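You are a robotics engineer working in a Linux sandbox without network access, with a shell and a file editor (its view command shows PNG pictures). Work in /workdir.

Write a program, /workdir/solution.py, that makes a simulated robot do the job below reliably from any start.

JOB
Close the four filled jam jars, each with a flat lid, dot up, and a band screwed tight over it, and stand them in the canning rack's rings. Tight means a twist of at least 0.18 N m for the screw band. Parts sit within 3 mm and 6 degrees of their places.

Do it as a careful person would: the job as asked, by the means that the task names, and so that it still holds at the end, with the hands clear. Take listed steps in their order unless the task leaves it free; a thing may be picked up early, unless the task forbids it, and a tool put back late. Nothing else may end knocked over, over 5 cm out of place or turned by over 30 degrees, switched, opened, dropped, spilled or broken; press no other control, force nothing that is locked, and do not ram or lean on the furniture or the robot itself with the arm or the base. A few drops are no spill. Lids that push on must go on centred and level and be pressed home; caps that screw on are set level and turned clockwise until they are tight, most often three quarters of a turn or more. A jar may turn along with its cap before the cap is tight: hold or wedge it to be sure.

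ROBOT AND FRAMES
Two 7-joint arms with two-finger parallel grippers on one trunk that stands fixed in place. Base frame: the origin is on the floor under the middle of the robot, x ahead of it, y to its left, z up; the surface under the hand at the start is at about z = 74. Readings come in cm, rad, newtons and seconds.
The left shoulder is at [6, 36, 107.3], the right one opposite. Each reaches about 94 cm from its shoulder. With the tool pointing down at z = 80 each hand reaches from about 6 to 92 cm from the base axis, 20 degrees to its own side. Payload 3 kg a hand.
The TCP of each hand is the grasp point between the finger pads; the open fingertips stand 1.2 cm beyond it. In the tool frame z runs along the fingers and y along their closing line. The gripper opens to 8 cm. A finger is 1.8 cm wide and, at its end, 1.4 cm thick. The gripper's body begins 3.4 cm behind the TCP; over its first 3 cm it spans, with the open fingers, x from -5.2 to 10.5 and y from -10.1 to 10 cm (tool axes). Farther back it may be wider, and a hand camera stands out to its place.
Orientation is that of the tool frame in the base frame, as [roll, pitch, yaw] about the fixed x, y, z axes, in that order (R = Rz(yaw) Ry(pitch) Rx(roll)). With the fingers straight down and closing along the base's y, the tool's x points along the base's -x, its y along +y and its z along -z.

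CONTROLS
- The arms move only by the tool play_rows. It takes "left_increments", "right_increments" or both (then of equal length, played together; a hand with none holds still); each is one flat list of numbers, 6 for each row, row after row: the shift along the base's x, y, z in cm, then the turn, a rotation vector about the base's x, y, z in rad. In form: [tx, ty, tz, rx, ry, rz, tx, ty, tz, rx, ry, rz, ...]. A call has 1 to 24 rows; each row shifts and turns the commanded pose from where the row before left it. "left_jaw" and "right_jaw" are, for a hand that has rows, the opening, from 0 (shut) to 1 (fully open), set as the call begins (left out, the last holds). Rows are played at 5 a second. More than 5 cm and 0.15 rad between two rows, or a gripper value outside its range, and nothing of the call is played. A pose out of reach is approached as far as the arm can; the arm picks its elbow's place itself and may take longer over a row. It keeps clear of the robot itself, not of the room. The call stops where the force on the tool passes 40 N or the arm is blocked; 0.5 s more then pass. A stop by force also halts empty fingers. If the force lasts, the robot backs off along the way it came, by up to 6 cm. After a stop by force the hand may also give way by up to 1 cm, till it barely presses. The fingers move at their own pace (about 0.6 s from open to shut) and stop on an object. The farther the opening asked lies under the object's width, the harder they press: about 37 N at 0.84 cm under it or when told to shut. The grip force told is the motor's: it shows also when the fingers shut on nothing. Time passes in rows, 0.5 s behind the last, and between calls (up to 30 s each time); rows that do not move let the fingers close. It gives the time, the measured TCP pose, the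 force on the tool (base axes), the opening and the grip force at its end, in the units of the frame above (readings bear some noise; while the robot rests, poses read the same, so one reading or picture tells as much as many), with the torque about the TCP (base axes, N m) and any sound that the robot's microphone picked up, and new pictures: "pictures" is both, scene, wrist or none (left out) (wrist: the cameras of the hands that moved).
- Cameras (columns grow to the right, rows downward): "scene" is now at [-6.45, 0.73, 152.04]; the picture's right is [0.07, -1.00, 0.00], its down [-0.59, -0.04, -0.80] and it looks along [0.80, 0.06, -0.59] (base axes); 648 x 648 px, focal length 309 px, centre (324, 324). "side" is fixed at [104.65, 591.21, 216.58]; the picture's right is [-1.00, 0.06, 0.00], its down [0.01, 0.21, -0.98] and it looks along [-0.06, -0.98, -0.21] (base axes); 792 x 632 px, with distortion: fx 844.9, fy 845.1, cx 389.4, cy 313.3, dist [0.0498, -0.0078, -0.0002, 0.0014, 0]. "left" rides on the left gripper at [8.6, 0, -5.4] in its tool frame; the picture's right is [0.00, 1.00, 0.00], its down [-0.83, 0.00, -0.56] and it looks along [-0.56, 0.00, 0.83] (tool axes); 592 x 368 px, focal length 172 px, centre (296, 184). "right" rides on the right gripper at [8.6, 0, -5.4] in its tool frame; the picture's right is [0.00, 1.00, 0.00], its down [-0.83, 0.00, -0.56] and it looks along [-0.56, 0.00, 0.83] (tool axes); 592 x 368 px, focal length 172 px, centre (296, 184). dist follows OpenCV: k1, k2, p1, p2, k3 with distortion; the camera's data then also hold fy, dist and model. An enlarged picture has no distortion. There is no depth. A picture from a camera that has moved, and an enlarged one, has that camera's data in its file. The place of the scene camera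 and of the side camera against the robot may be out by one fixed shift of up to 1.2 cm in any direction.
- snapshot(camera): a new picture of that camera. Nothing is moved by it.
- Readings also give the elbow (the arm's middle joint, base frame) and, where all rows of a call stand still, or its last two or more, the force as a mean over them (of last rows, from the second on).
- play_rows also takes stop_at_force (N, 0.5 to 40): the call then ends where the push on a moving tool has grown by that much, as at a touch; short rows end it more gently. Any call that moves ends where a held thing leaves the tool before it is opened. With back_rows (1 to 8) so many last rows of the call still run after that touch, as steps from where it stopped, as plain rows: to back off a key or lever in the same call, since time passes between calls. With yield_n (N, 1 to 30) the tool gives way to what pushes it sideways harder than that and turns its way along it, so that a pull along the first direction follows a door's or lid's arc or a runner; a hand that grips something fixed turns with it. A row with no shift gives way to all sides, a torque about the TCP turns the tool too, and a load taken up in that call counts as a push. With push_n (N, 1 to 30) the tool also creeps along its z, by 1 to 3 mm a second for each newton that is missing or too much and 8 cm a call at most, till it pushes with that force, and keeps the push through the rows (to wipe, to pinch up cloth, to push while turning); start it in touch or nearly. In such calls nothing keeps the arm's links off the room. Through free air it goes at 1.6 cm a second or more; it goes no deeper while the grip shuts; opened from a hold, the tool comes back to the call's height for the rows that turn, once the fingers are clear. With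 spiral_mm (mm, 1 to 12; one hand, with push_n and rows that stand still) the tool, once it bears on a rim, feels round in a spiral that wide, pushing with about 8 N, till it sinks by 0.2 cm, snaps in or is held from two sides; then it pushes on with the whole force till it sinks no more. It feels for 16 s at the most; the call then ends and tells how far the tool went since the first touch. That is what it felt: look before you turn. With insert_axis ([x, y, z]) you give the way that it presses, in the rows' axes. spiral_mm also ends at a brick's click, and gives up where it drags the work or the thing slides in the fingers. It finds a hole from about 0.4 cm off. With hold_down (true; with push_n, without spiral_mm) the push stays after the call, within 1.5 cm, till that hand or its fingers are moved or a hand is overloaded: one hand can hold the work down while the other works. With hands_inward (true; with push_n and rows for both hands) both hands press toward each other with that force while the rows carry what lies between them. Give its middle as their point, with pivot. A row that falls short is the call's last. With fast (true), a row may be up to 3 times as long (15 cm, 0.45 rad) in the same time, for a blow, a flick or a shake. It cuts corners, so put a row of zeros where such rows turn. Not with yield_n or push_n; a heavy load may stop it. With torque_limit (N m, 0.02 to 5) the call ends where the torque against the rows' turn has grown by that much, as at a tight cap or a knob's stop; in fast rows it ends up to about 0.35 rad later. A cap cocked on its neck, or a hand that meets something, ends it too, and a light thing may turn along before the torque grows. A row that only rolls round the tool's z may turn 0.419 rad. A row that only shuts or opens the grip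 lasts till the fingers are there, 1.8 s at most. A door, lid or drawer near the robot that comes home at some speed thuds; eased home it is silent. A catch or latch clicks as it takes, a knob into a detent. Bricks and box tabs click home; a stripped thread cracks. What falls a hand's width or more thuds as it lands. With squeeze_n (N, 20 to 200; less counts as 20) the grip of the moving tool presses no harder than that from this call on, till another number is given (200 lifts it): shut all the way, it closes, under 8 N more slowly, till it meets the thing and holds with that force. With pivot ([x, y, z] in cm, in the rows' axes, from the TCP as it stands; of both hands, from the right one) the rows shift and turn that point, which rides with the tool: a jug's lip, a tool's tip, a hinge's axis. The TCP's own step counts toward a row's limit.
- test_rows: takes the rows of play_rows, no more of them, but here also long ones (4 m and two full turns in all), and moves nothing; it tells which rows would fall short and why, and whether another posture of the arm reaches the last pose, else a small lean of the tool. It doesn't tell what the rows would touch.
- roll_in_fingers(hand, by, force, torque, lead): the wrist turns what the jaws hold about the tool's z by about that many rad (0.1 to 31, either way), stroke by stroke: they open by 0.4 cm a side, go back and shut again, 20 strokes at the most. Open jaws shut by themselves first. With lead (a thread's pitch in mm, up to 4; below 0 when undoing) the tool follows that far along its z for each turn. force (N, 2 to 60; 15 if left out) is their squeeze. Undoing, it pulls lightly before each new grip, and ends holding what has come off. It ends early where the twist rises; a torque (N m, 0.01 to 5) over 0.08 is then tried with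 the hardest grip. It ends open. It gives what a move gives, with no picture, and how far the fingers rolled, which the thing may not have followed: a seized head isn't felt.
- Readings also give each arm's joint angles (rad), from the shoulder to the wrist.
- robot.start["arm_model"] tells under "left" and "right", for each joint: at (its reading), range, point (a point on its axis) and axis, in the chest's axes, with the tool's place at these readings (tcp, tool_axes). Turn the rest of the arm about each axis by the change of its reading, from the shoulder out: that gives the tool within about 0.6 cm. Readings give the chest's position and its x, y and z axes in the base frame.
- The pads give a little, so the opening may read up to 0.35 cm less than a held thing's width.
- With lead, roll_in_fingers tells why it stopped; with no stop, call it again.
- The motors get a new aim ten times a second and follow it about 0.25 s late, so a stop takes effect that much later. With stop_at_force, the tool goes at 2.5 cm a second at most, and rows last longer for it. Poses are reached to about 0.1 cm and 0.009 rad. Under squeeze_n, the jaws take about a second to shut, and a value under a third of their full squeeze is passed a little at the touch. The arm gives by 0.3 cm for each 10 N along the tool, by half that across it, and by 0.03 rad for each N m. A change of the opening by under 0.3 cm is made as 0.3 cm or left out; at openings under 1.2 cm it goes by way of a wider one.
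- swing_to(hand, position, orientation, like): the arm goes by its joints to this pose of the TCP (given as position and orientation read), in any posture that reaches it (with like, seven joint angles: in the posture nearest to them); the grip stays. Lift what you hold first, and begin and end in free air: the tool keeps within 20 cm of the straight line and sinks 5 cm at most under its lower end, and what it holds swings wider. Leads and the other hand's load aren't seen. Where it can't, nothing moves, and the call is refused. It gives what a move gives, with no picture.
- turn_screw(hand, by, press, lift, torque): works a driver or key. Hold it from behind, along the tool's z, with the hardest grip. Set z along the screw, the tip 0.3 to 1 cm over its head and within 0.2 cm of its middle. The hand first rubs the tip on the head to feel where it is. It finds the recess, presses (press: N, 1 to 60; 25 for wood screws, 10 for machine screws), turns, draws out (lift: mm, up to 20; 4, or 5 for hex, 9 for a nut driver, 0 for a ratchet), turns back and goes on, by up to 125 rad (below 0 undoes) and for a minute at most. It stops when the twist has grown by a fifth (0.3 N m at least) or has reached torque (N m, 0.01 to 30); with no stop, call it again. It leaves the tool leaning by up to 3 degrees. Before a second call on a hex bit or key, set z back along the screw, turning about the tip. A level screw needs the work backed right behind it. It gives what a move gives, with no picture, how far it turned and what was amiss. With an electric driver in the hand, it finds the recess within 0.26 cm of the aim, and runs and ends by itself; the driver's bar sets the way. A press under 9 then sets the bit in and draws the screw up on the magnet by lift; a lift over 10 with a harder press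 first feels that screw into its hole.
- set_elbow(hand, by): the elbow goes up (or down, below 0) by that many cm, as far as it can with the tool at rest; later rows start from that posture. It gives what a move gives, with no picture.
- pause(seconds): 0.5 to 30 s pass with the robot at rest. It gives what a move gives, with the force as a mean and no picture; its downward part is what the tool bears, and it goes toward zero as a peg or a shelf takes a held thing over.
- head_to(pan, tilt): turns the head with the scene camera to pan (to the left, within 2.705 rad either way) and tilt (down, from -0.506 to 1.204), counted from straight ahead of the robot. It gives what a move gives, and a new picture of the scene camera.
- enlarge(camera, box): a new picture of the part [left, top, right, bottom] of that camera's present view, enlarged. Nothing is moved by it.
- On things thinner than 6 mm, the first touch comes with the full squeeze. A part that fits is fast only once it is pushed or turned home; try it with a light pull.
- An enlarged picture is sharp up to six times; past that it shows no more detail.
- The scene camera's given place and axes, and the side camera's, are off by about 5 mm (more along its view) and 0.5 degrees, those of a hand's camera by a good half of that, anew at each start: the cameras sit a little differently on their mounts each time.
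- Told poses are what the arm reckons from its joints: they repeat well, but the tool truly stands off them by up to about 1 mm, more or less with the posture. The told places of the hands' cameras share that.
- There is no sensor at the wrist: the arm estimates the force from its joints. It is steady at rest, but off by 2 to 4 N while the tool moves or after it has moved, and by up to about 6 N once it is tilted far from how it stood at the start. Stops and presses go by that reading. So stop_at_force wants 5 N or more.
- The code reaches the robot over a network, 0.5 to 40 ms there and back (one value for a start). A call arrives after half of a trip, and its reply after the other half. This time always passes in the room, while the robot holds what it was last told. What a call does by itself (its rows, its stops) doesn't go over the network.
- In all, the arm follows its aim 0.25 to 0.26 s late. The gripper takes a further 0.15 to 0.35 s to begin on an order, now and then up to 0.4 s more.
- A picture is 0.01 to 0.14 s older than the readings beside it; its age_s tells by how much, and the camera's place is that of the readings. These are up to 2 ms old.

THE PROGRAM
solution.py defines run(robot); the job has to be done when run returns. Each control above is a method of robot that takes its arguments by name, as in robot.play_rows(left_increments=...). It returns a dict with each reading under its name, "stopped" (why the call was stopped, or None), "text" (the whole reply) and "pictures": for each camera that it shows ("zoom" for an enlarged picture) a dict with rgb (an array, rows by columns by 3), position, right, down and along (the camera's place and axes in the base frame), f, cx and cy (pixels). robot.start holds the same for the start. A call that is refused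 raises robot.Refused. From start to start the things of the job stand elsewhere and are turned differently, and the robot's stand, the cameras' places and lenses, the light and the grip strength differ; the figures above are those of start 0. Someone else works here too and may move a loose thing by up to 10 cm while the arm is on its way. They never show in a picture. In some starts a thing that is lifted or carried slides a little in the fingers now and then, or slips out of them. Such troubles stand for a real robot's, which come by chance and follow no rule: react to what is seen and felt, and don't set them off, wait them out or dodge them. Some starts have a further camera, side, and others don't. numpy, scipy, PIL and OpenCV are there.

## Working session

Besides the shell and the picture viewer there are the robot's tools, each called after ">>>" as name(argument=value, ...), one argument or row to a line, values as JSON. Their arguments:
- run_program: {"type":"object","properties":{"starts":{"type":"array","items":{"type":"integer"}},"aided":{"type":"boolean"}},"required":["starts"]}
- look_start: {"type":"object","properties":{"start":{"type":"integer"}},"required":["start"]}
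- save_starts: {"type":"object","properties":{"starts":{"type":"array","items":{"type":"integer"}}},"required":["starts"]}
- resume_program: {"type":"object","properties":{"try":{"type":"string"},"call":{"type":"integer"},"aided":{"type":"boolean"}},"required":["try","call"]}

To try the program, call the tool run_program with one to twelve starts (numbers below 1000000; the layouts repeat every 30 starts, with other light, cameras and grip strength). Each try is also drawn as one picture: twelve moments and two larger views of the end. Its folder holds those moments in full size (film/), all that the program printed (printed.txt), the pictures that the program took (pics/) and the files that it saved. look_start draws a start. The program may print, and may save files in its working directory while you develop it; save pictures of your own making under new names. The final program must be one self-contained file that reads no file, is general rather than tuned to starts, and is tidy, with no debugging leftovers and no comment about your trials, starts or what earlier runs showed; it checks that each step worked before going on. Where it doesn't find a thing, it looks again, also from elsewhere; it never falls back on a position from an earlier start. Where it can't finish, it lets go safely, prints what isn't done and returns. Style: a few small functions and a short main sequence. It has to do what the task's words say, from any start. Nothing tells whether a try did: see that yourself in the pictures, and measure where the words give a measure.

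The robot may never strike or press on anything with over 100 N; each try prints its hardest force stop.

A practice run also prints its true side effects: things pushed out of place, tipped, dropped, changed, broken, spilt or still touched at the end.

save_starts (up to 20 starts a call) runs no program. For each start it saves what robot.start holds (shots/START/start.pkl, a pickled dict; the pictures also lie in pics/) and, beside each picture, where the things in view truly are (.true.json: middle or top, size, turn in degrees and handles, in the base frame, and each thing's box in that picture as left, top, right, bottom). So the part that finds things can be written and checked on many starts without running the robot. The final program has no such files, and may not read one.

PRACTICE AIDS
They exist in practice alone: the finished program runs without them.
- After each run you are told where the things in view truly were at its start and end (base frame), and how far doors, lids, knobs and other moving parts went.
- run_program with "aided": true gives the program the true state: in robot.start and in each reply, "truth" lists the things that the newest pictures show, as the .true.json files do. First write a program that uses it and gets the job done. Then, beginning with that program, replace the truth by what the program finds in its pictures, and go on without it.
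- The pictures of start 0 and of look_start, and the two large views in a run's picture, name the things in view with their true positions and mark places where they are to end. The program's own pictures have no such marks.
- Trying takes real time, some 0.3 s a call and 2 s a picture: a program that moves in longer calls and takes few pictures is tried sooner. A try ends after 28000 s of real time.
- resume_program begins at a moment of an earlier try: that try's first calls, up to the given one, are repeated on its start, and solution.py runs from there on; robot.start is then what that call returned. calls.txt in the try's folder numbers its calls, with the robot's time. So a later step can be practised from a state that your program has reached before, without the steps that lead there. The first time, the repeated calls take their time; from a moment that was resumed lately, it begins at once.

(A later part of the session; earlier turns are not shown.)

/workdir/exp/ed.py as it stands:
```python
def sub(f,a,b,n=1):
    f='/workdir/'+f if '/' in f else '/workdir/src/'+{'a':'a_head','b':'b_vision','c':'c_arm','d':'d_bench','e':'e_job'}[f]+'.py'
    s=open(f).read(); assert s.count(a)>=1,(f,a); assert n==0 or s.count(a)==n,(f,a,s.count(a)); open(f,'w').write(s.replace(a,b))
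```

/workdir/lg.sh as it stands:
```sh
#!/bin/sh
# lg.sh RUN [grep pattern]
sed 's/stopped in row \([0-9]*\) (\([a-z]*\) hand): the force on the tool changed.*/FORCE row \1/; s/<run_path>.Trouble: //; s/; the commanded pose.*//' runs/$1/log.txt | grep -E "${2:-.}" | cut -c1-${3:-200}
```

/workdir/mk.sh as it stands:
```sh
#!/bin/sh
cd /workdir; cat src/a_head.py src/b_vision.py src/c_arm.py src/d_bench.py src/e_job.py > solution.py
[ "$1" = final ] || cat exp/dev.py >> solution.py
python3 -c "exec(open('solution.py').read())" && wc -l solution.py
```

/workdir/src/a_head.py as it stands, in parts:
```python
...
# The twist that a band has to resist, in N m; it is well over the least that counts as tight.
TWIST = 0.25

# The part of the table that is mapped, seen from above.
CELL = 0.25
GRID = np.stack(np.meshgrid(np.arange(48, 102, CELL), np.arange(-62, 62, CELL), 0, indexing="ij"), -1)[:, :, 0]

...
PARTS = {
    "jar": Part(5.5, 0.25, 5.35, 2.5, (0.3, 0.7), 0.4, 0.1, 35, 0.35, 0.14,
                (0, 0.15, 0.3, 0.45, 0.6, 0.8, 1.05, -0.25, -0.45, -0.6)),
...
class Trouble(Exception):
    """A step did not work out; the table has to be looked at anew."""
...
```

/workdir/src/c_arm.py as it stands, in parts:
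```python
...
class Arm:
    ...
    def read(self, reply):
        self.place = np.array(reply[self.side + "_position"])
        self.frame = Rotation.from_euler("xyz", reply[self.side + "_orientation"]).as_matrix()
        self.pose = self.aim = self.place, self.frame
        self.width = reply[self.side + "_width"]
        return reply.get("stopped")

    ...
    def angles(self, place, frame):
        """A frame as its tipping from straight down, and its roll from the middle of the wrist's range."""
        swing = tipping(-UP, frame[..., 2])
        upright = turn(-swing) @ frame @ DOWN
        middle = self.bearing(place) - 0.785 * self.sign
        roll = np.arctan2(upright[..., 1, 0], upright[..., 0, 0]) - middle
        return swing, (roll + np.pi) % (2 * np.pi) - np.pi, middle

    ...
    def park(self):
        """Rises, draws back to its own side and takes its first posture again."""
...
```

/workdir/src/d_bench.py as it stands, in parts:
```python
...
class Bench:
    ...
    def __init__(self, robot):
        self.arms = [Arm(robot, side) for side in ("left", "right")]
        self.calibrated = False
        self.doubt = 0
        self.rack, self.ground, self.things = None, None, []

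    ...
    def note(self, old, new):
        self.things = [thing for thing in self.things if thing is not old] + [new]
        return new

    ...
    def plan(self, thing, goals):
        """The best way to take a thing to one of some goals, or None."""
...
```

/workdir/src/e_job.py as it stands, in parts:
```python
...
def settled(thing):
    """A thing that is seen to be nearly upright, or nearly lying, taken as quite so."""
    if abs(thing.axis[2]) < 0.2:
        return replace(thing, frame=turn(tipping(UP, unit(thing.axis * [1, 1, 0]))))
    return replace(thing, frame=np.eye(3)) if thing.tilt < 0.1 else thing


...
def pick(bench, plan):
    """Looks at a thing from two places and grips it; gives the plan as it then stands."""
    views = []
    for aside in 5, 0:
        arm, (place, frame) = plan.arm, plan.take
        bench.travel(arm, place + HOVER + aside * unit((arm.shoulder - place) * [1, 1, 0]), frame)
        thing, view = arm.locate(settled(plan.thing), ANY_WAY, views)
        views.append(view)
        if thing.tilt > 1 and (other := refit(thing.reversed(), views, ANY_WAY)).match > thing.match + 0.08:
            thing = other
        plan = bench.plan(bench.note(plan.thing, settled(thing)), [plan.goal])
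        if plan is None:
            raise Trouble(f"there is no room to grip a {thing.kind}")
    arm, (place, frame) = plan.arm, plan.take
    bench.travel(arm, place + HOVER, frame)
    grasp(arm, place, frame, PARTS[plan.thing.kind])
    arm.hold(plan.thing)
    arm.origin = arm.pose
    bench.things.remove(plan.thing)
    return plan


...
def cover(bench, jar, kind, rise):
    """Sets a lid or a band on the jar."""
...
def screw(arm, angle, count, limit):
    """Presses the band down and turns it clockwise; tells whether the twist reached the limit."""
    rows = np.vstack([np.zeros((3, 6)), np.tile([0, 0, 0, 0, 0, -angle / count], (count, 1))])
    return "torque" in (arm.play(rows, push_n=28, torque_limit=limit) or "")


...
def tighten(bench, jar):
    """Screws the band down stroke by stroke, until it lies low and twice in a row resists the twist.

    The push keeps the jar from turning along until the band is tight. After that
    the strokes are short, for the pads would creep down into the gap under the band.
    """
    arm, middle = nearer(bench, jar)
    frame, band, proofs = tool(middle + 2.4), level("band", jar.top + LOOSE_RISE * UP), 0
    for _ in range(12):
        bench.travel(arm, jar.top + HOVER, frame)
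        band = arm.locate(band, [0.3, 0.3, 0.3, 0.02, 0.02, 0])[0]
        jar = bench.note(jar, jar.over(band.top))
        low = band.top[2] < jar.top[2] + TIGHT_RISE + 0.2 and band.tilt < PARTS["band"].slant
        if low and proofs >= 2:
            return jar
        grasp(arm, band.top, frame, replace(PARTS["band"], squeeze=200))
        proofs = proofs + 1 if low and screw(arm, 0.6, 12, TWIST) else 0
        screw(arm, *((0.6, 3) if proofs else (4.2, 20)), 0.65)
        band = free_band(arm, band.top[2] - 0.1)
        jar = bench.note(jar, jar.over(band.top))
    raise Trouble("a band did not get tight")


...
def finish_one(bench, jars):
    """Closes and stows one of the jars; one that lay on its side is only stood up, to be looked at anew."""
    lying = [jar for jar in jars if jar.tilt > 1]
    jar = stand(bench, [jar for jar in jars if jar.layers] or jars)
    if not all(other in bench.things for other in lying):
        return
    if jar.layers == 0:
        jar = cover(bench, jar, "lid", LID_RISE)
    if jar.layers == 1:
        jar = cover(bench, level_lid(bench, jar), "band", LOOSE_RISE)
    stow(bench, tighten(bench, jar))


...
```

```bash
cd /workdir && ls runs | tail -15; ./lg.sh 030_start14 'screw|band.*t[0-9].*m0|PICK' 220 | tail -45; cat exp/t22.py; python3 exp/t22.py 030 | cut -c1-330 | head -60
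```

```text
027_start18
028_start18
029_start18
030_start11
030_start14
030_start16
030_start18
030_start19
030_start2
030_start20
030_start25
030_start27
030_start3
030_start7
030_start9
[526 t961] SURVEY rack [75.27  6.92 75.5 ] 0.46 jar**[79.67, 11.22, 82.36] t0.0 m2.00; jar**[79.51, 2.46, 82.46] t0.0 m2.00; jar*[65.57, -13.04, 81.81] t0.0 m1.00; jar[74.51, 40.85, 81.57] t0.7 m0.59; lid[73.98, -17.56, 
[542 t1012] PICK band[87.38, -25.35, 75.97] t0.0 m0.44 right lean 17 to [ 65.29 -12.52  82.5 ] score 8.5
[544 t1017]    seen band[87.32, -25.1, 76.04] t5.4 m0.77 d [-0.06  0.25  0.07]  | err [-0.04, -0.02, 0.04] t13
[547 t1018]    seen band[87.38, -25.06, 75.99] t9.6 m0.91 d [ 0.06  0.04 -0.04]  | err [-0.03, 0.01, 0.0] t13
[556 t1034]    seen band[66.82, -7.93, 89.7] t5.0 m0.87 d [-0.21 -0.32  0.05]  | err [-0.15, -0.08, 0.01] t4
[562 t1045]    seen band[65.25, -12.47, 82.55] t2.8 m0.78 d [-0.03  0.05  0.05]  | err [-0.13, 0.0, 0.05] t1
[565 t1048]    seen band[65.28, -12.56, 82.18] t2.6 m0.86 d [ 0.01 -0.03 -0.32]  | err [-0.02, 0.07, -0.32] t0
[567 t1054]    seen band[65.31, -12.59, 82.47] t0.6 m0.84 d [ 0.05 -0.07 -0.03]  | err [0.0, 0.01, -0.03] t0
[571 t1065]   screw False turned 4.2 [ 65.47 -12.54  82.21] w 5.2 F [-6.7, -3.8, 25.0] Tz -0.13
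[574 t1068]    seen band[65.15, -12.38, 82.24] t0.5 m0.80 d [-0.09  0.16 -0.13]  | err [-0.15, 0.12, 0.04] t0
[578 t1077]    seen band[65.26, -12.46, 82.22] t0.7 m0.90 d [ 0.11 -0.08 -0.02]  | err [-0.05, 0.04, 0.02] t0
[583 t1090]   screw False turned 4.18 [ 65.69 -12.59  81.82] w 5.23 F [0.1, -4.0, 26.1] Tz 0.12
[586 t1094]    seen band[65.45, -12.57, 81.99] t0.5 m0.91 d [ 0.2  -0.08 -0.13]  | err [-0.14, 0.02, -0.01] t0
[590 t1102]    seen band[65.53, -12.64, 81.97] t0.6 m0.92 d [ 0.08 -0.07 -0.01]  | err [-0.07, -0.05, -0.03] t0
[595 t1111]   screw True turned 0.01 [ 65.77 -12.55  82.03] w 5.27 F [-1.8, -1.4, 4.0] Tz -0.01
[596 t1113]   screw False turned 0.59 [ 66.3  -12.3   81.99] w 5.27 F [3.8, 1.0, 24.1] Tz 0.02
[599 t1116]    seen band[65.98, -12.51, 81.99] t0.2 m0.77 d [0.27 0.02 0.11]  | err [-0.02, -0.01, -0.01] t0
[602 t1120]    seen band[65.99, -12.48, 81.94] t0.7 m0.92 d [ 0.    0.03 -0.05]  | err [-0.02, 0.02, -0.06] t0
[607 t1129]   screw True turned 0.08 [ 66.21 -12.25  81.92] w 5.2 F [-3.5, -2.6, 1.3] Tz -0.03
[608 t1131]   screw False turned 0.59 [ 66.73 -12.19  81.85] w 5.2 F [1.6, -2.2, 24.9] Tz 0.08
[611 t1134]    seen band[66.29, -12.45, 81.99] t0.4 m0.79 d [ 0.1  -0.19  0.15]  | err [-0.01, -0.05, -0.01] t0
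[614 t1137]    seen band[66.27, -12.42, 81.95] t0.7 m0.92 d [-0.02  0.03 -0.03]  | err [-0.03, -0.02, -0.05] t0
[619 t1146] PICK jar**[66.27, -12.42, 81.6] t0.0 m0.00 left lean 0 to [70.89 11.36 82.3 ] score 11.1
[664 t1225] SURVEY rack [75.29  6.93 75.5 ] 0.41 jar**[79.68, 11.22, 82.39] t0.0 m2.00; jar**[70.9, 11.1, 82.28] t0.0 m2.00; jar**[79.53, 2.5, 82.42] t0.0 m2.00; jar[74.51, 40.83, 81.62] t0.8 m0.62; lid[74.0, -17.55, 77.
[665 t1225] PICK jar[74.51, 40.83, 81.62] t0.8 m0.62 left lean 0 to [ 65.5 -13.   81.6] score 14.0
[690 t1294] PICK lid[74.0, -17.55, 77.15] t0.7 m0.29 right lean 0 to [ 65.5  -13.    81.88] score 9.9
[726 t1346] PICK band[63.77, -28.08, 76.13] t0.0 m0.45 right lean 0 to [ 65.39 -13.11  82.5 ] score 10.0
[728 t1348]    seen band[63.79, -27.74, 76.2] t1.4 m0.81 d [0.02 0.34 0.06]  | err [-0.02, -0.03, -0.0] t0
[731 t1350]    seen band[63.7, -27.68, 76.23] t2.0 m0.85 d [-0.09  0.06  0.03]  | err [-0.09, -0.0, 0.03] t0
[740 t1361]    seen band[65.28, -13.03, 89.97] t1.1 m0.77 d [-0.09  0.1  -0.09]  | err [-0.11, -0.02, -0.03] t0
[745 t1370]    seen band[65.35, -13.08, 82.52] t0.6 m0.77 d [-0.06 -0.01  0.06]  | err [-0.14, 0.02, 0.02] t1
[748 t1374]    seen band[65.39, -13.14, 82.41] t0.8 m0.90 d [-0.03 -0.07 -0.09]  | err [-0.02, -0.03, -0.09] t0
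[750 t1378]    seen band[65.4, -13.09, 82.45] t0.9 m0.85 d [-0.02 -0.02 -0.05]  | err [-0.01, 0.02, -0.05] t0
[754 t1390]   screw False turned 4.2 [ 65.5  -12.99  82.05] w 5.22 F [-7.8, -3.2, 27.8] Tz -0.08
[757 t1394]    seen band[65.41, -12.99, 82.23] t0.8 m0.79 d [ 0.03  0.02 -0.11]  | err [-0.08, 0.01, 0.03] t0
[761 t1402]    seen band[65.48, -13.06, 82.16] t0.6 m0.93 d [ 0.06 -0.07 -0.08]  | err [-0.03, -0.05, -0.04] t0
[766 t1411]   screw True turned 0.0 [ 65.61 -13.    82.15] w 5.2 F [-4.3, -1.8, 2.0] Tz -0.04
[767 t1413]   screw False turned 0.6 [ 65.8  -12.87  82.11] w 5.2 F [-8.5, -3.3, 26.7] Tz -0.09
[770 t1416]    seen band[65.61, -12.93, 82.27] t1.5 m0.72 d [-0.06 -0.01  0.22]  | err [-0.01, -0.03, 0.07] t0
[773 t1420]    seen band[65.59, -12.87, 82.13] t1.6 m0.93 d [-0.02  0.06 -0.14]  | err [-0.03, 0.03, -0.07] t0
[778 t1430]   screw True turned 0.15 [ 65.93 -12.83  82.06] w 5.26 F [-2.8, -2.5, 4.5] Tz 0.12
[779 t1431]   screw False turned 0.59 [ 66.02 -12.72  82.  ] w 5.26 F [-12.1, -3.5, 28.4] Tz 0.1
[782 t1435]    seen band[65.82, -12.76, 82.2] t1.0 m0.83 d [-0.05 -0.05  0.17]  | err [-0.09, -0.06, 0.1] t0
[785 t1438]    seen band[65.81, -12.73, 82.09] t1.4 m0.94 d [-0.02  0.02 -0.11]  | err [-0.11, -0.03, -0.01] t0
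[790 t1447] PICK jar**[65.81, -12.73, 81.6] t0.0 m4.05 left lean 0 to [70.88  2.52 82.3 ] score 9.9
import glob,re,sys,pickle,numpy as np
out=[]
for d in sorted(glob.glob(f'runs/{sys.argv[1]}_*')):
    L={l['call']:l for l in pickle.load(open(d+'/locs.pkl','rb'))}; cur=[]
    for l in open(d+'/log.txt'):
        m=re.match(r'\[(\d+) t',l)
        if not m: continue
        c=int(m[1])
        if 'PICK' in l or 'SURVEY' in l:
            if any(e[0]=='s' for e in cur): out.append((d[9:],cur))
            cur=[]
        if m:=re.search(r'screw (True|False) turned (\S+) \[\s*(\S+)\s+(\S+)\s+(\S+)\s*\].*F (.*) Tz (\S+)',l): cur.append(('s',m[1]=='True',float(m[2]),float(m[5]),float(m[7]),eval(m[6])))
        if 'seen band' in l and c in L and L[c]['truth']:
            x=L[c]; T=lambda n:min([t for t in x['truth'] if n in t['name']],key=lambda t:np.linalg.norm(x['seen']['top']-t['centre']),default=None)
            b,j=T('band'),T('jam jar')
            if b and j: cur.append(('hover' if x['pose'][0][2]>86 else 'near',x['seen']['top'][2],b['centre'][2]+.7,(b['yaw']-j['yaw'])%360,x['spread'][2],c))
pickle.dump(out,open('/tmp/t22.pkl','wb'))
for name,cur in out:
    k=[i for i,e in enumerate(cur) if e[0]=='s'][0]; s='';last=None
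    for e in cur[k-1:]:
        if e[0]=='s': s+=' '+('T' if e[1] else 'F')+f'{e[2]:.1f}'
        else:
            if e[0]=='hover':
                if last is not None: s+=f' Δ{np.radians((last-e[3]+20)%360-20):.1f}'
                last=e[3]; s+=f' [{e[1]-82:+.2f}/{e[2]-82:.1f}]'
            else: s+=f' ({e[1]-82:+.2f})'
    print(name[:7],s.replace('+0.','.').replace('-0.','-.').replace('F4.2','S').replace('F0.6','f').replace(' Δ0.0','').replace('/0.0','')[:190])
start11  [.41/0.5] S (.32) Δ4.1 [.21/0.2] S (.06) Δ3.8 [-.06] T0.1 f (-.03) Δ0.1 [-.04] T0.1 f (-.02) [-.03]
start11  [.39/0.5] S (.28) Δ4.2 [.20/0.2] S (-.04) Δ3.8 [-.09] T0.5 f (.02) [-.13] T0.1 f (-.02) Δ-.0 [-.10]
start11  [.47/0.5] S (.24) Δ4.2 [.13/0.2] f S (-.03) Δ3.8 [-.08] T0.0 f (-.02) [-.09] T0.1 f (.02) [-.12]
start11  [.50/0.5] S (.22) Δ4.2 [.20/0.2] S (.01) (-.04) Δ3.7 [-.08] T0.3 f (-.03) [-.08] T0.2 f (-.04) [-.08]
start14  [.51/0.5] S (.22) Δ4.2 [.19/0.2] T0.2 f (.19) Δ0.8 [.17/0.2] f S (-.03) Δ2.9 [-.02] T0.2 f (.02) [-.01] T0.1 f (.01) [.01]
start14  [.45/0.5] S (.26) Δ4.1 [.17/0.2] f S (-.00) Δ3.8 [-.06] T0.3 f (-.03) [-.05] f S (-.03) [-.06] T0.3 f (-.03) [-.04] T0.5 f (-.02) [-.05]
start14  [.47/0.5] S (.24) Δ4.2 [.22/0.2] S (-.01) Δ3.7 [-.03] T0.0 f (-.01) [-.06] T0.1 f (-.01) [-.05]
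start14  [.45/0.5] S (.23) Δ4.2 [.16/0.2] T0.0 f (.27) Δ0.5 [.13/0.2] T0.1 f (.20) Δ0.7 [.09/0.1]
start16  [.56/0.5] S (.28) Δ4.2 [.27/0.2] S (.05) Δ3.7 [.01] T0.2 f (.02) [-.04] T0.4 f (.06) [-.05]
start16  [.56/0.5] S (.27) Δ4.2 [.26/0.2] S (.01) Δ3.8 [.01] T0.1 f (.01) [-.02] T0.2 f (.03) [-.03]
start16  [-.01] T0.1 f (.02) Δ0.1 [-.06] f S (.00) [-.03] T0.1 f (.02) [-.03] T0.4 f (.04) [-.03]
start16  [.56/0.5] S (.25) Δ4.2 [.29/0.2] S (-.00) Δ3.8 [.02] T0.2 f (.01) [-.06] T0.3 f (.03) [-.04]
start16  [.56/0.5] S (.27) Δ4.1 [.27/0.2] S (.01) Δ3.9 [-.03] T0.1 f (.03) [-.00] T0.1 f (.01) [-.01]
start18  [.44/0.5] S (.20) Δ4.2 [.17/0.2] f S (-.03) Δ3.8 [-.09] T0.6 f (.04) [-.08] T0.3 f (.02) [-.08]
start18  [.46/0.5] S (.23) Δ4.1 [.17/0.2] f S (-.05) Δ3.8 [-.07] T0.3 f (-.01) [-.08] T0.4 f (-.01) Δ-.0 [-.07]
start18  [.50/0.5] S (.20) Δ4.2 [.17/0.2] f S (-.06) Δ3.8 [-.05] T0.3 f (.03) [-.08] T0.0 f (.04) [-.08]
start18  [.42/0.5] S (.22) Δ4.2 [.17/0.2] f S (-.05) Δ3.8 [-.05] T0.1 f (-.05) [-.06] f F0.8 (-.03) [-.06] T0.1 f (.02) [-.10] T0.2 f (.00) [-.09]
start19  [.32/0.5] S (.14) Δ4.2 [.04/0.2] f S (-.09) Δ3.8 [-.14] T-.0 f (-.00) [-.17] T0.1 f (-.08) [-.16]
start19  [.46/0.5] S (.20) Δ4.0 [.12/0.2] f S (-.07) Δ3.9 [-.14] T0.5 f (-.05) [-.11] T0.2 f (-.06) [-.13]
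start19  [.45/0.5] S (.14) Δ4.2 [.06/0.2] f S (.22) (-.04) Δ3.8 [-.12] f S (-.07) [-.12] T0.0 f (-.09) [-.10] T0.3 f (-.11) [-.11]
start19  [.44/0.5] S (.16) Δ4.1 [.08/0.2] f S (-.07) Δ3.8 [-.11] T0.1 f (-.09) [-.12] T0.2 f (-.11) [-.14]
start2  [.58/0.5] S (.48) Δ4.2 [.29/0.2] S (.17) Δ3.7 [.09] T0.1 f (.05) [.08] T0.0 f (.07) [.06]
start2  [.57/0.5] S (.42) Δ4.2 [.25/0.2] S (.08) Δ3.8 [.06] f S (.11) [.06] T0.1 f (.05) [.04] T0.1 f (.05) [.04]
start2  [.50/0.5] S (.49) Δ4.2 [.26/0.2] S (.18) Δ3.7 [.06] T0.2 f (.05) [.05] T0.3 f (.06) [.05]
start2  [.53/0.5] S (.44) Δ4.0 [.27/0.2] S (.18) Δ3.9 [.03] T0.3 f (.04) [.06] T0.2 f (.07) [.07]
start20  [.39/0.5] S (.23) Δ4.2 [.16/0.2] f S (.00) Δ3.8 [-.03] f S (.01) Δ0.1 [-.04] T0.1 f (.07) [-.08] T0.0 f (.05) Δ-.0 [-.07]
start20  [.43/0.5] S (.20) Δ4.2 [.25/0.2] S (-.01) Δ3.7 [-.03] T0.1 f (.10) [-.07] T0.1 f (.07) [-.08]
start20  [.54/0.5] S (.24) Δ4.2 [.23/0.2] S (-.05) Δ3.8 [-.03] T0.0 f (-.01) [-.03] T0.3 f (.02) [-.07]
start20  [.54/0.5] S (.21) Δ4.2 [.15/0.2] f T3.8 (.02) Δ3.7 [-.03] T0.0 f (-.03) [-.02] T0.1 f (.04) [-.08]
start25  [.51/0.5] S (.18) Δ4.2 [.24/0.2] S (-.05) Δ3.8 [-.01] T0.0 f (.00) [-.02] T0.5 f (-.01) [-.05]
start25  [.54/0.5] S (.19) Δ4.2 [.25/0.2] S (-.00) Δ3.8 [-.02] T0.3 f (-.02) [-.07] T0.2 f (-.02) [-.04]
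start25  [.52/0.5] S (.18) Δ4.1 [.27/0.2] S (-.06) Δ3.8 [-.04] T0.3 f (-.01) [-.03] T0.0 f (-.04) [-.03]
start25  [.40/0.5] S (.19) Δ4.0 [.23/0.2] S (-.04) Δ3.8 [-.03] T0.3 f (-.03) [-.05] T0.6 f (.03) [-.06]
start27  [.42/0.5] S (.31) Δ3.8 [.14/0.2] T0.1 f (.17) Δ0.7 [.11/0.2] f S (.01) Δ3.4 [-.05] T0.1 f (-.04) [-.04] T0.0 f (-.04) [-.06]
start27  [.60/0.7] S (.28) Δ4.0 [.13/0.2] f S (-.00) Δ3.8 [-.04] T0.3 f (-.06) [-.07] T0.1 f (-.04) [-.05]
start27  [.41/0.5] S (.19) Δ4.1 [.15/0.2] f S (-.00) Δ3.8 [-.05] T0.3 f (-.04) [-.06] T0.3 f (-.04) [-.06]
start27  [.38/0.5] S (.29) Δ4.1 [.14/0.2] f S (.01) Δ3.8 [-.08] f S (-.01) [-.08] T0.2 f (-.04) [-.08] f S (-.01) [-.06] T0.3 f (-.05) [-.07] T0.1 f (-.03) [-.05]
start3  [.40/0.5] S (.32) Δ4.2 [.15/0.2] f S (.10) Δ3.8 [-.02] T0.1 f (-.03) [-.02] T0.0 f (-.03) Δ0.1 [-.03]
start3  [.52/0.5] S (.16) Δ4.2 [.14/0.2] f S (-.05) Δ3.8 [-.04] f S (-.05) [-.03] T0.1 f (.04) [-.04] T0.1 f (-.05) [-.05]
start3  [.54/0.5] S (.30) Δ4.0 [.17/0.2] f S (-.04) Δ4.0 [-.03] T0.3 f (-.03) [-.07] T0.1 f (.03) [-.05]
start3  [.51/0.5] S (.17) Δ4.1 [.16/0.2] f S (-.05) Δ3.9 [-.03] f S (-.04) [-.03] T0.1 f (.01) [-.07] T0.3 f (-.03) Δ-.0 [-.06]
start7  [.52/0.5] S (.30) Δ4.1 [.22/0.2] S (.07) Δ3.8 [-.02] T0.0 f (-.01) [-.02] T0.1 f (-.02) [-.02]
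start7  [.48/0.5] S (.30) Δ4.2 [.21/0.2] S (.05) Δ3.8 [-.01] T0.1 f (-.03) Δ-.0 [-.01] T0.1 f (-.02) [-.02]
start7  [.47/0.5] S (.30) Δ4.2 [.17/0.2] f S (.03) Δ3.8 [-.03] T0.2 f (-.03) Δ-.0 [-.04] T0.1 f (-.03) [-.04]
start7  [.47/0.5] S (.29) Δ4.2 [.15/0.2] f S (.04) Δ3.8 [-.03] T0.2 f (-.02) [-.04] T0.2 f (-.04) [-.04]
start9  [.47/0.5] S (.31) Δ4.1 [.19/0.2] f S (.10) Δ3.8 [-.00] T0.1 f (.00) [-.03] T0.2 f (-.04) [-.04]
start9  [.44/0.5] S (.37) Δ3.9 [.18/0.2] T0.5 f (.16) Δ1.1 [.07/0.2] f S (.08) Δ2.8 [-.03] T0.1 f (-.03) [-.02] T0.1 f (-.03) [-.01]
start9  [.54/0.5] S (.24) Δ4.1 [.20/0.2] f S (-.05) Δ3.8 [-.01] T0.1 f (.05) [-.03] f S (-.03) [-.00] T0.5 f (.01) [-.03] T0.2 f (-.01) [-.07]
start9  [.57/0.5] S (.24) Δ4.2 [.21/0.2] S (-.01) Δ3.7 [-.04] T0.3 f (.00) [-.03] T0.2 f (-.01) [-.03]
```

```bash
cd /workdir && ./lg.sh 030_start27 'PICK jar|felt|seen jar|TROUBLE|LETGO' 200 | awk '/PICK jar/{n++} n>=8' | head -50; ./lg.sh 030_start20 'PICK jar|TROUBLE|test_rows|LETGO' 220 | tail -22
```

```text
[695 t1299] PICK jar[65.6, 28.4, 77.5] t90.0 m11.25 left lean 60 to [67.25 12.   81.6 ] score 11.3
[697 t1302]    seen jar[65.44, 28.48, 77.39] t90.0 m0.73 d [-0.16  0.07 -0.11]  | err [-0.03, 0.1, -0.01] t90
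[700 t1305]    seen jar[65.35, 28.51, 77.43] t90.4 m0.75 d [-0.09  0.04  0.05]  | err [-0.12, 0.13, 0.06] t90
[708 t1321]    seen jar[56.82, 10.34, 89.11] t4.5 m0.53 d [-0.14  0.15  0.1 ]  | err [0.08, 0.26, 0.22] t0
[712 t1330]   felt True [66.32 11.81 79.95] sank 0.73 F [1.1, -2.8, 0.3]
[713 t1330]    seen jar[67.12, 12.07, 82.01] t1.9 m0.48 d [ 0.01 -0.01  0.03]  | err [0.01, 0.38, 0.32] t4
[716 t1334]    seen jar[56.92, 10.27, 89.12] t4.3 m0.55 d [-0.02  0.01 -0.05]  | err [0.07, 0.19, 0.23] t1
[720 t1343]   felt True [66.5  11.51 80.02] sank 0.69 F [2.1, -2.9, -0.7]
[721 t1343]    seen jar[67.29, 11.78, 82.06] t0.7 m0.50 d [-0.03 -0.    0.03]  | err [0.13, 0.27, 0.26] t5
[724 t1346]    seen jar[56.77, 10.4, 89.04] t6.0 m0.55 d [-0.02  0.04 -0.02]  | err [0.13, 0.2, 0.25] t1
[729 t1356]   felt True [66.44 11.81 80.06] sank 0.7 F [1.6, -3.5, -0.3]
[730 t1356]    seen jar[67.25, 12.06, 82.09] t0.4 m0.48 d [-0.02 -0.03  0.03]  | err [0.13, 0.27, 0.29] t6
[733 t1359]    seen jar[56.82, 10.31, 89.13] t5.5 m0.55 d [ 0.04 -0.03 -0.01]  | err [0.14, 0.23, 0.25] t1
[737 t1368]   felt True [66.46 11.74 80.04] sank 0.72 F [1.1, -2.1, 0.1]
[738 t1368]    seen jar[67.28, 11.99, 82.08] t0.6 m0.48 d [0.   0.01 0.01]  | err [0.2, 0.22, 0.28] t6
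[741 t1371]    seen jar[56.87, 10.33, 89.16] t5.6 m0.56 d [-0.03  0.01  0.  ]  | err [0.2, 0.29, 0.27] t1
[745 t1380]   felt True [66.39 11.76 80.09] sank 0.58 F [1.0, -3.4, 0.1]
[746 t1380]    seen jar[67.2, 12.08, 82.12] t0.6 m0.48 d [-0.02  0.02  0.  ]  | err [0.16, 0.27, 0.32] t7
[749 t1384]    seen jar[56.85, 10.28, 89.16] t5.7 m0.55 d [ 0.02 -0.04 -0.01]  | err [0.18, 0.22, 0.27] t1
[753 t1392]   felt True [66.45 11.86 80.05] sank 0.61 F [1.0, -1.8, 0.6]
[754 t1392]    seen jar[67.27, 12.11, 82.11] t0.7 m0.49 d [ 0.   -0.01  0.03]  | err [0.13, 0.33, 0.31] t6
[757 t1396]    seen jar[56.88, 10.31, 89.15] t5.3 m0.56 d [ 0.02  0.05 -0.06]  | err [0.09, 0.24, 0.27] t0
[761 t1405]   felt True [66.38 11.59 80.04] sank 0.66 F [0.7, -2.3, 0.8]
[762 t1405]    seen jar[67.19, 11.88, 82.11] t0.3 m0.49 d [-0.01  0.02  0.06]  | err [0.18, 0.29, 0.31] t6
[763 t1406] TROUBLE a jar did not come to rest at its height
[763 t1406] LETGO left [66.4  11.56 87.55] 5.26 a jar did not come to rest at its height
[768 t1423]   felt True [66.93 27.01 78.29] sank 2.94 F [-0.1, -2.5, 2.4]
[794 t1472] PICK jar[65.65, 28.32, 77.36] t92.2 m0.63 left lean 60 to [67.25 12.   81.6 ] score 11.2
[796 t1505]    seen jar[65.51, 28.4, 77.43] t89.9 m0.73 d [-0.14  0.08  0.08]  | err [-0.05, 0.23, 0.03] t90
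[799 t1508]    seen jar[65.47, 28.42, 77.44] t90.3 m0.75 d [-0.03  0.01  0.  ]  | err [-0.09, 0.24, 0.05] t90
[807 t1525]    seen jar[56.58, 10.18, 89.15] t4.5 m0.55 d [-0.21  0.12  0.12]  | err [0.05, 0.22, 0.26] t1
[812 t1535]   felt True [66.58 11.73 79.92] sank 0.76 F [1.2, -2.6, 0.2]
[813 t1535]    seen jar[67.24, 12.01, 82.06] t0.4 m0.50 d [0.02 0.06 0.02]  | err [0.03, 0.29, 0.26] t4
[816 t1538]    seen jar[56.73, 10.27, 89.21] t4.6 m0.55 d [-0.   -0.07 -0.05]  | err [0.1, 0.21, 0.33] t1
[820 t1547]   felt True [66.57 11.64 79.97] sank 0.72 F [0.7, -3.7, -0.3]
[821 t1547]    seen jar[67.27, 11.88, 82.08] t0.2 m0.49 d [-0.    0.02  0.04]  | err [0.16, 0.29, 0.28] t5
[824 t1550]    seen jar[56.76, 10.24, 89.2] t5.2 m0.57 d [0.02 0.02 0.01]  | err [0.16, 0.3, 0.31] t1
[828 t1559]   felt True [66.48 11.83 80.04] sank 0.57 F [1.8, -3.7, 0.0]
[829 t1559]    seen jar[67.19, 12.12, 82.13] t0.8 m0.50 d [-0.04  0.01 -0.01]  | err [0.14, 0.32, 0.33] t6
[832 t1563]    seen jar[56.69, 10.31, 89.16] t6.0 m0.56 d [ 0.   -0.02  0.02]  | err [0.13, 0.28, 0.28] t1
[836 t1572]   felt True [66.61 11.66 80.03] sank 0.52 F [-0.3, -3.0, 0.0]
[837 t1572]    seen jar[67.31, 11.95, 82.12] t0.4 m0.49 d [-0.01  0.01 -0.02]  | err [0.19, 0.34, 0.32] t6
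[840 t1575]    seen jar[56.73, 10.31, 89.15] t5.1 m0.57 d [ 0.01 -0.01 -0.02]  | err [0.13, 0.27, 0.26] t1
[844 t1584]   felt True [66.44 11.82 80.02] sank 0.61 F [0.8, -3.3, 1.1]
[845 t1584]    seen jar[67.14, 12.13, 82.14] t0.4 m0.48 d [0.   0.03 0.04]  | err [0.16, 0.32, 0.34] t6
[848 t1587]    seen jar[56.76, 10.35, 89.19] t5.9 m0.57 d [-0.   -0.01 -0.03]  | err [0.21, 0.3, 0.31] t1
[852 t1596]   felt True [66.64 11.83 80.05] sank 0.64 F [1.1, -2.8, 1.0]
[853 t1596]    seen jar[67.39, 12.09, 82.14] t1.3 m0.49 d [ 0.02 -0.03  0.01]  | err [0.11, 0.29, 0.34] t7
[856 t1599]    seen jar[56.74, 10.27, 89.14] t5.6 m0.56 d [-0.01  0.02 -0.  ]  | err [0.16, 0.31, 0.36] t0
[860 t1608]   felt True [66.46 11.62 79.98] sank 0.62 F [1.5, -3.3, 1.0]
[210 t380] PICK jar**[66.11, 0.49, 81.6] t0.0 m3.99 left lean 0 to [79.52 16.22 82.3 ] score 15.6
[259 t456]   test_rows: left hand would fall short: row 8 (row 8: the arm is stretched; short by 1.3 cm and 0.052 rad; another posture of the arm reaches the last pose)
[260 t456] PICK jar[63.94, 29.21, 81.71] t0.7 m0.52 left lean 0 to [65.5  -0.25 81.6 ] score 13.9
[416 t716] PICK jar**[66.67, 0.34, 81.6] t0.0 m3.98 left lean 9 to [79.57  7.41 82.3 ] score 14.2
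[463 t792] PICK jar[69.16, 46.5, 81.59] t2.6 m0.63 left lean 0 to [65.75 -1.5  81.6 ] score 14.0
[592 t1026] PICK jar**[67.06, -0.75, 81.6] t0.0 m4.05 left lean 0 to [70.74 16.25 82.3 ] score 11.1
[638 t1101] PICK jar[50.63, 42.13, 76.8] t88.1 m0.40 left lean 60 to [65.75 -1.5  81.6 ] score 11.1
[641 t1129]   test_rows: left hand would fall short: row 2 (row 2: joint 6 at its end (1 is at the shoulder); short by 1.0 cm and 0.0 rad; another posture of the arm reaches the last po
[642 t1129]   test_rows: left hand would fall short: row 2, 3, 4, 5, 6, 7, 8, 9 (row 2: joint 6 at its end (1 is at the shoulder); short by 0.5 cm and 0.384 rad; another posture of the 
[643 t1129]   test_rows: left hand would fall short: row 2, 3, 4, 5, 6, 7, 8, 9 (row 2: joint 6 at its end (1 is at the shoulder); short by 0.8 cm and 0.541 rad; another posture of the 
[643 t1129] TROUBLE there is no room to grip a jar
[643 t1129] LETGO left [47.75 41.77 85.06] 6.7 there is no room to grip a jar
[669 t1173] PICK jar[50.68, 42.09, 76.97] t88.6 m0.33 left lean 60 to [65.75 -1.5  81.6 ] score 11.1
[672 t1204]   test_rows: left hand would fall short: row 2 (row 2: joint 6 at its end (1 is at the shoulder); short by 0.8 cm and 0.0 rad; another posture of the arm reaches the last po
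[673 t1204]   test_rows: left hand would fall short: row 2, 3, 4, 5, 6, 7, 8, 9 (row 2: joint 6 at its end (1 is at the shoulder); short by 0.6 cm and 0.401 rad; another posture of the 
[674 t1204]   test_rows: left hand would fall short: row 1, 2, 3, 4, 5, 6, 7, 8, 9 (row 1: joint 6 at its end (1 is at the shoulder); short by 0.1 cm and 0.052 rad; another posture of t
[674 t1204] TROUBLE there is no room to grip a jar
[674 t1204] LETGO left [47.78 41.69 85.25] 7.99 there is no room to grip a jar
[700 t1249] PICK jar[50.5, 41.87, 76.97] t85.5 m0.41 left lean 46 to [ 65.5  -11.25  81.6 ] score 11.5
[703 t1278]   test_rows: left hand would fall short: row 6, 7, 8 (row 6: joint 2, 7 at its end (1 is at the shoulder); short by 1.0 cm and 0.576 rad; another posture of the arm reaches 
[704 t1278]   test_rows: left hand would fall short: row 4, 5, 6, 7, 8 (row 4: joint 2, 5 at its end (1 is at the shoulder); short by 0.3 cm and 0.14 rad; another posture of the arm rea
[860 t1567] PICK jar**[66.43, -11.39, 81.6] t0.0 m0.00 left lean 0 to [70.79  7.44 82.3 ] score 9.9
```

```bash
cd /workdir && cat > /tmp/p.py <<'EOF'
exec(open('exp/ed.py').read())
sub('a','''TWIST = 0.25
''','''TWIST = 0.25

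# How far a band has to be turned before it can be tight.
THREAD = 7.6
''')
sub('a','0.1, 35, 0.35, 0.14,','0.1, 35, 0.7, 0.14,')
sub('d','''        self.doubt = 0
''','''        self.doubt = 0      # how many rounds in a row have failed
        self.turned = 0     # how far the newest band has been screwed on
''')
sub('e','''        plan = bench.plan(bench.note(plan.thing, settled(thing)), [plan.goal])
        if plan is None:
            raise Trouble(f"there is no room to grip a {thing.kind}")
''','''        thing, goals = bench.note(plan.thing, settled(thing)), [plan.goal]
        if not (plan := bench.plan(thing, goals)):
            arm.park()
            if not (plan := bench.plan(thing, goals)):
                raise Trouble(f"there is no room to grip a {thing.kind}")
''')
sub('e','''    """Screws the band down stroke by stroke, until it lies low and twice in a row resists the twist.

    The push keeps the jar from turning along until the band is tight. After that
    the strokes are short, for the pads would creep down into the gap under the band.
    """''','''    """Screws the band down its whole thread, and on until it lies low and twice in a row resists the twist.

    The push keeps the jar from turning along until the band is tight. The last
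    strokes are short, for the pads would creep down into the gap under the band.
    """''')
sub('e','''        proofs = proofs + 1 if low and screw(arm, 0.6, 12, TWIST) else 0
        screw(arm, *((0.6, 3) if proofs else (4.2, 20)), 0.65)
''','''        home = low and bench.turned >= THREAD
        proofs = proofs + 1 if home and screw(arm, 0.6, 12, TWIST) else 0
        stuck = screw(arm, 0.6, 3, 0.65) if home else screw(arm, 4.2, 20, 0.65)
        bench.turned += THREAD if stuck else 2.4 - arm.angles(*arm.pose)[1]
''')
sub('e','''    if jar.layers == 1:
        jar = cover(''','''    if jar.layers == 1:
        bench.turned = 0
        jar = cover(''')
EOF
python3 /tmp/p.py && ./mk.sh && cp -r src src_bak7
```

```text
1136 solution.py
```

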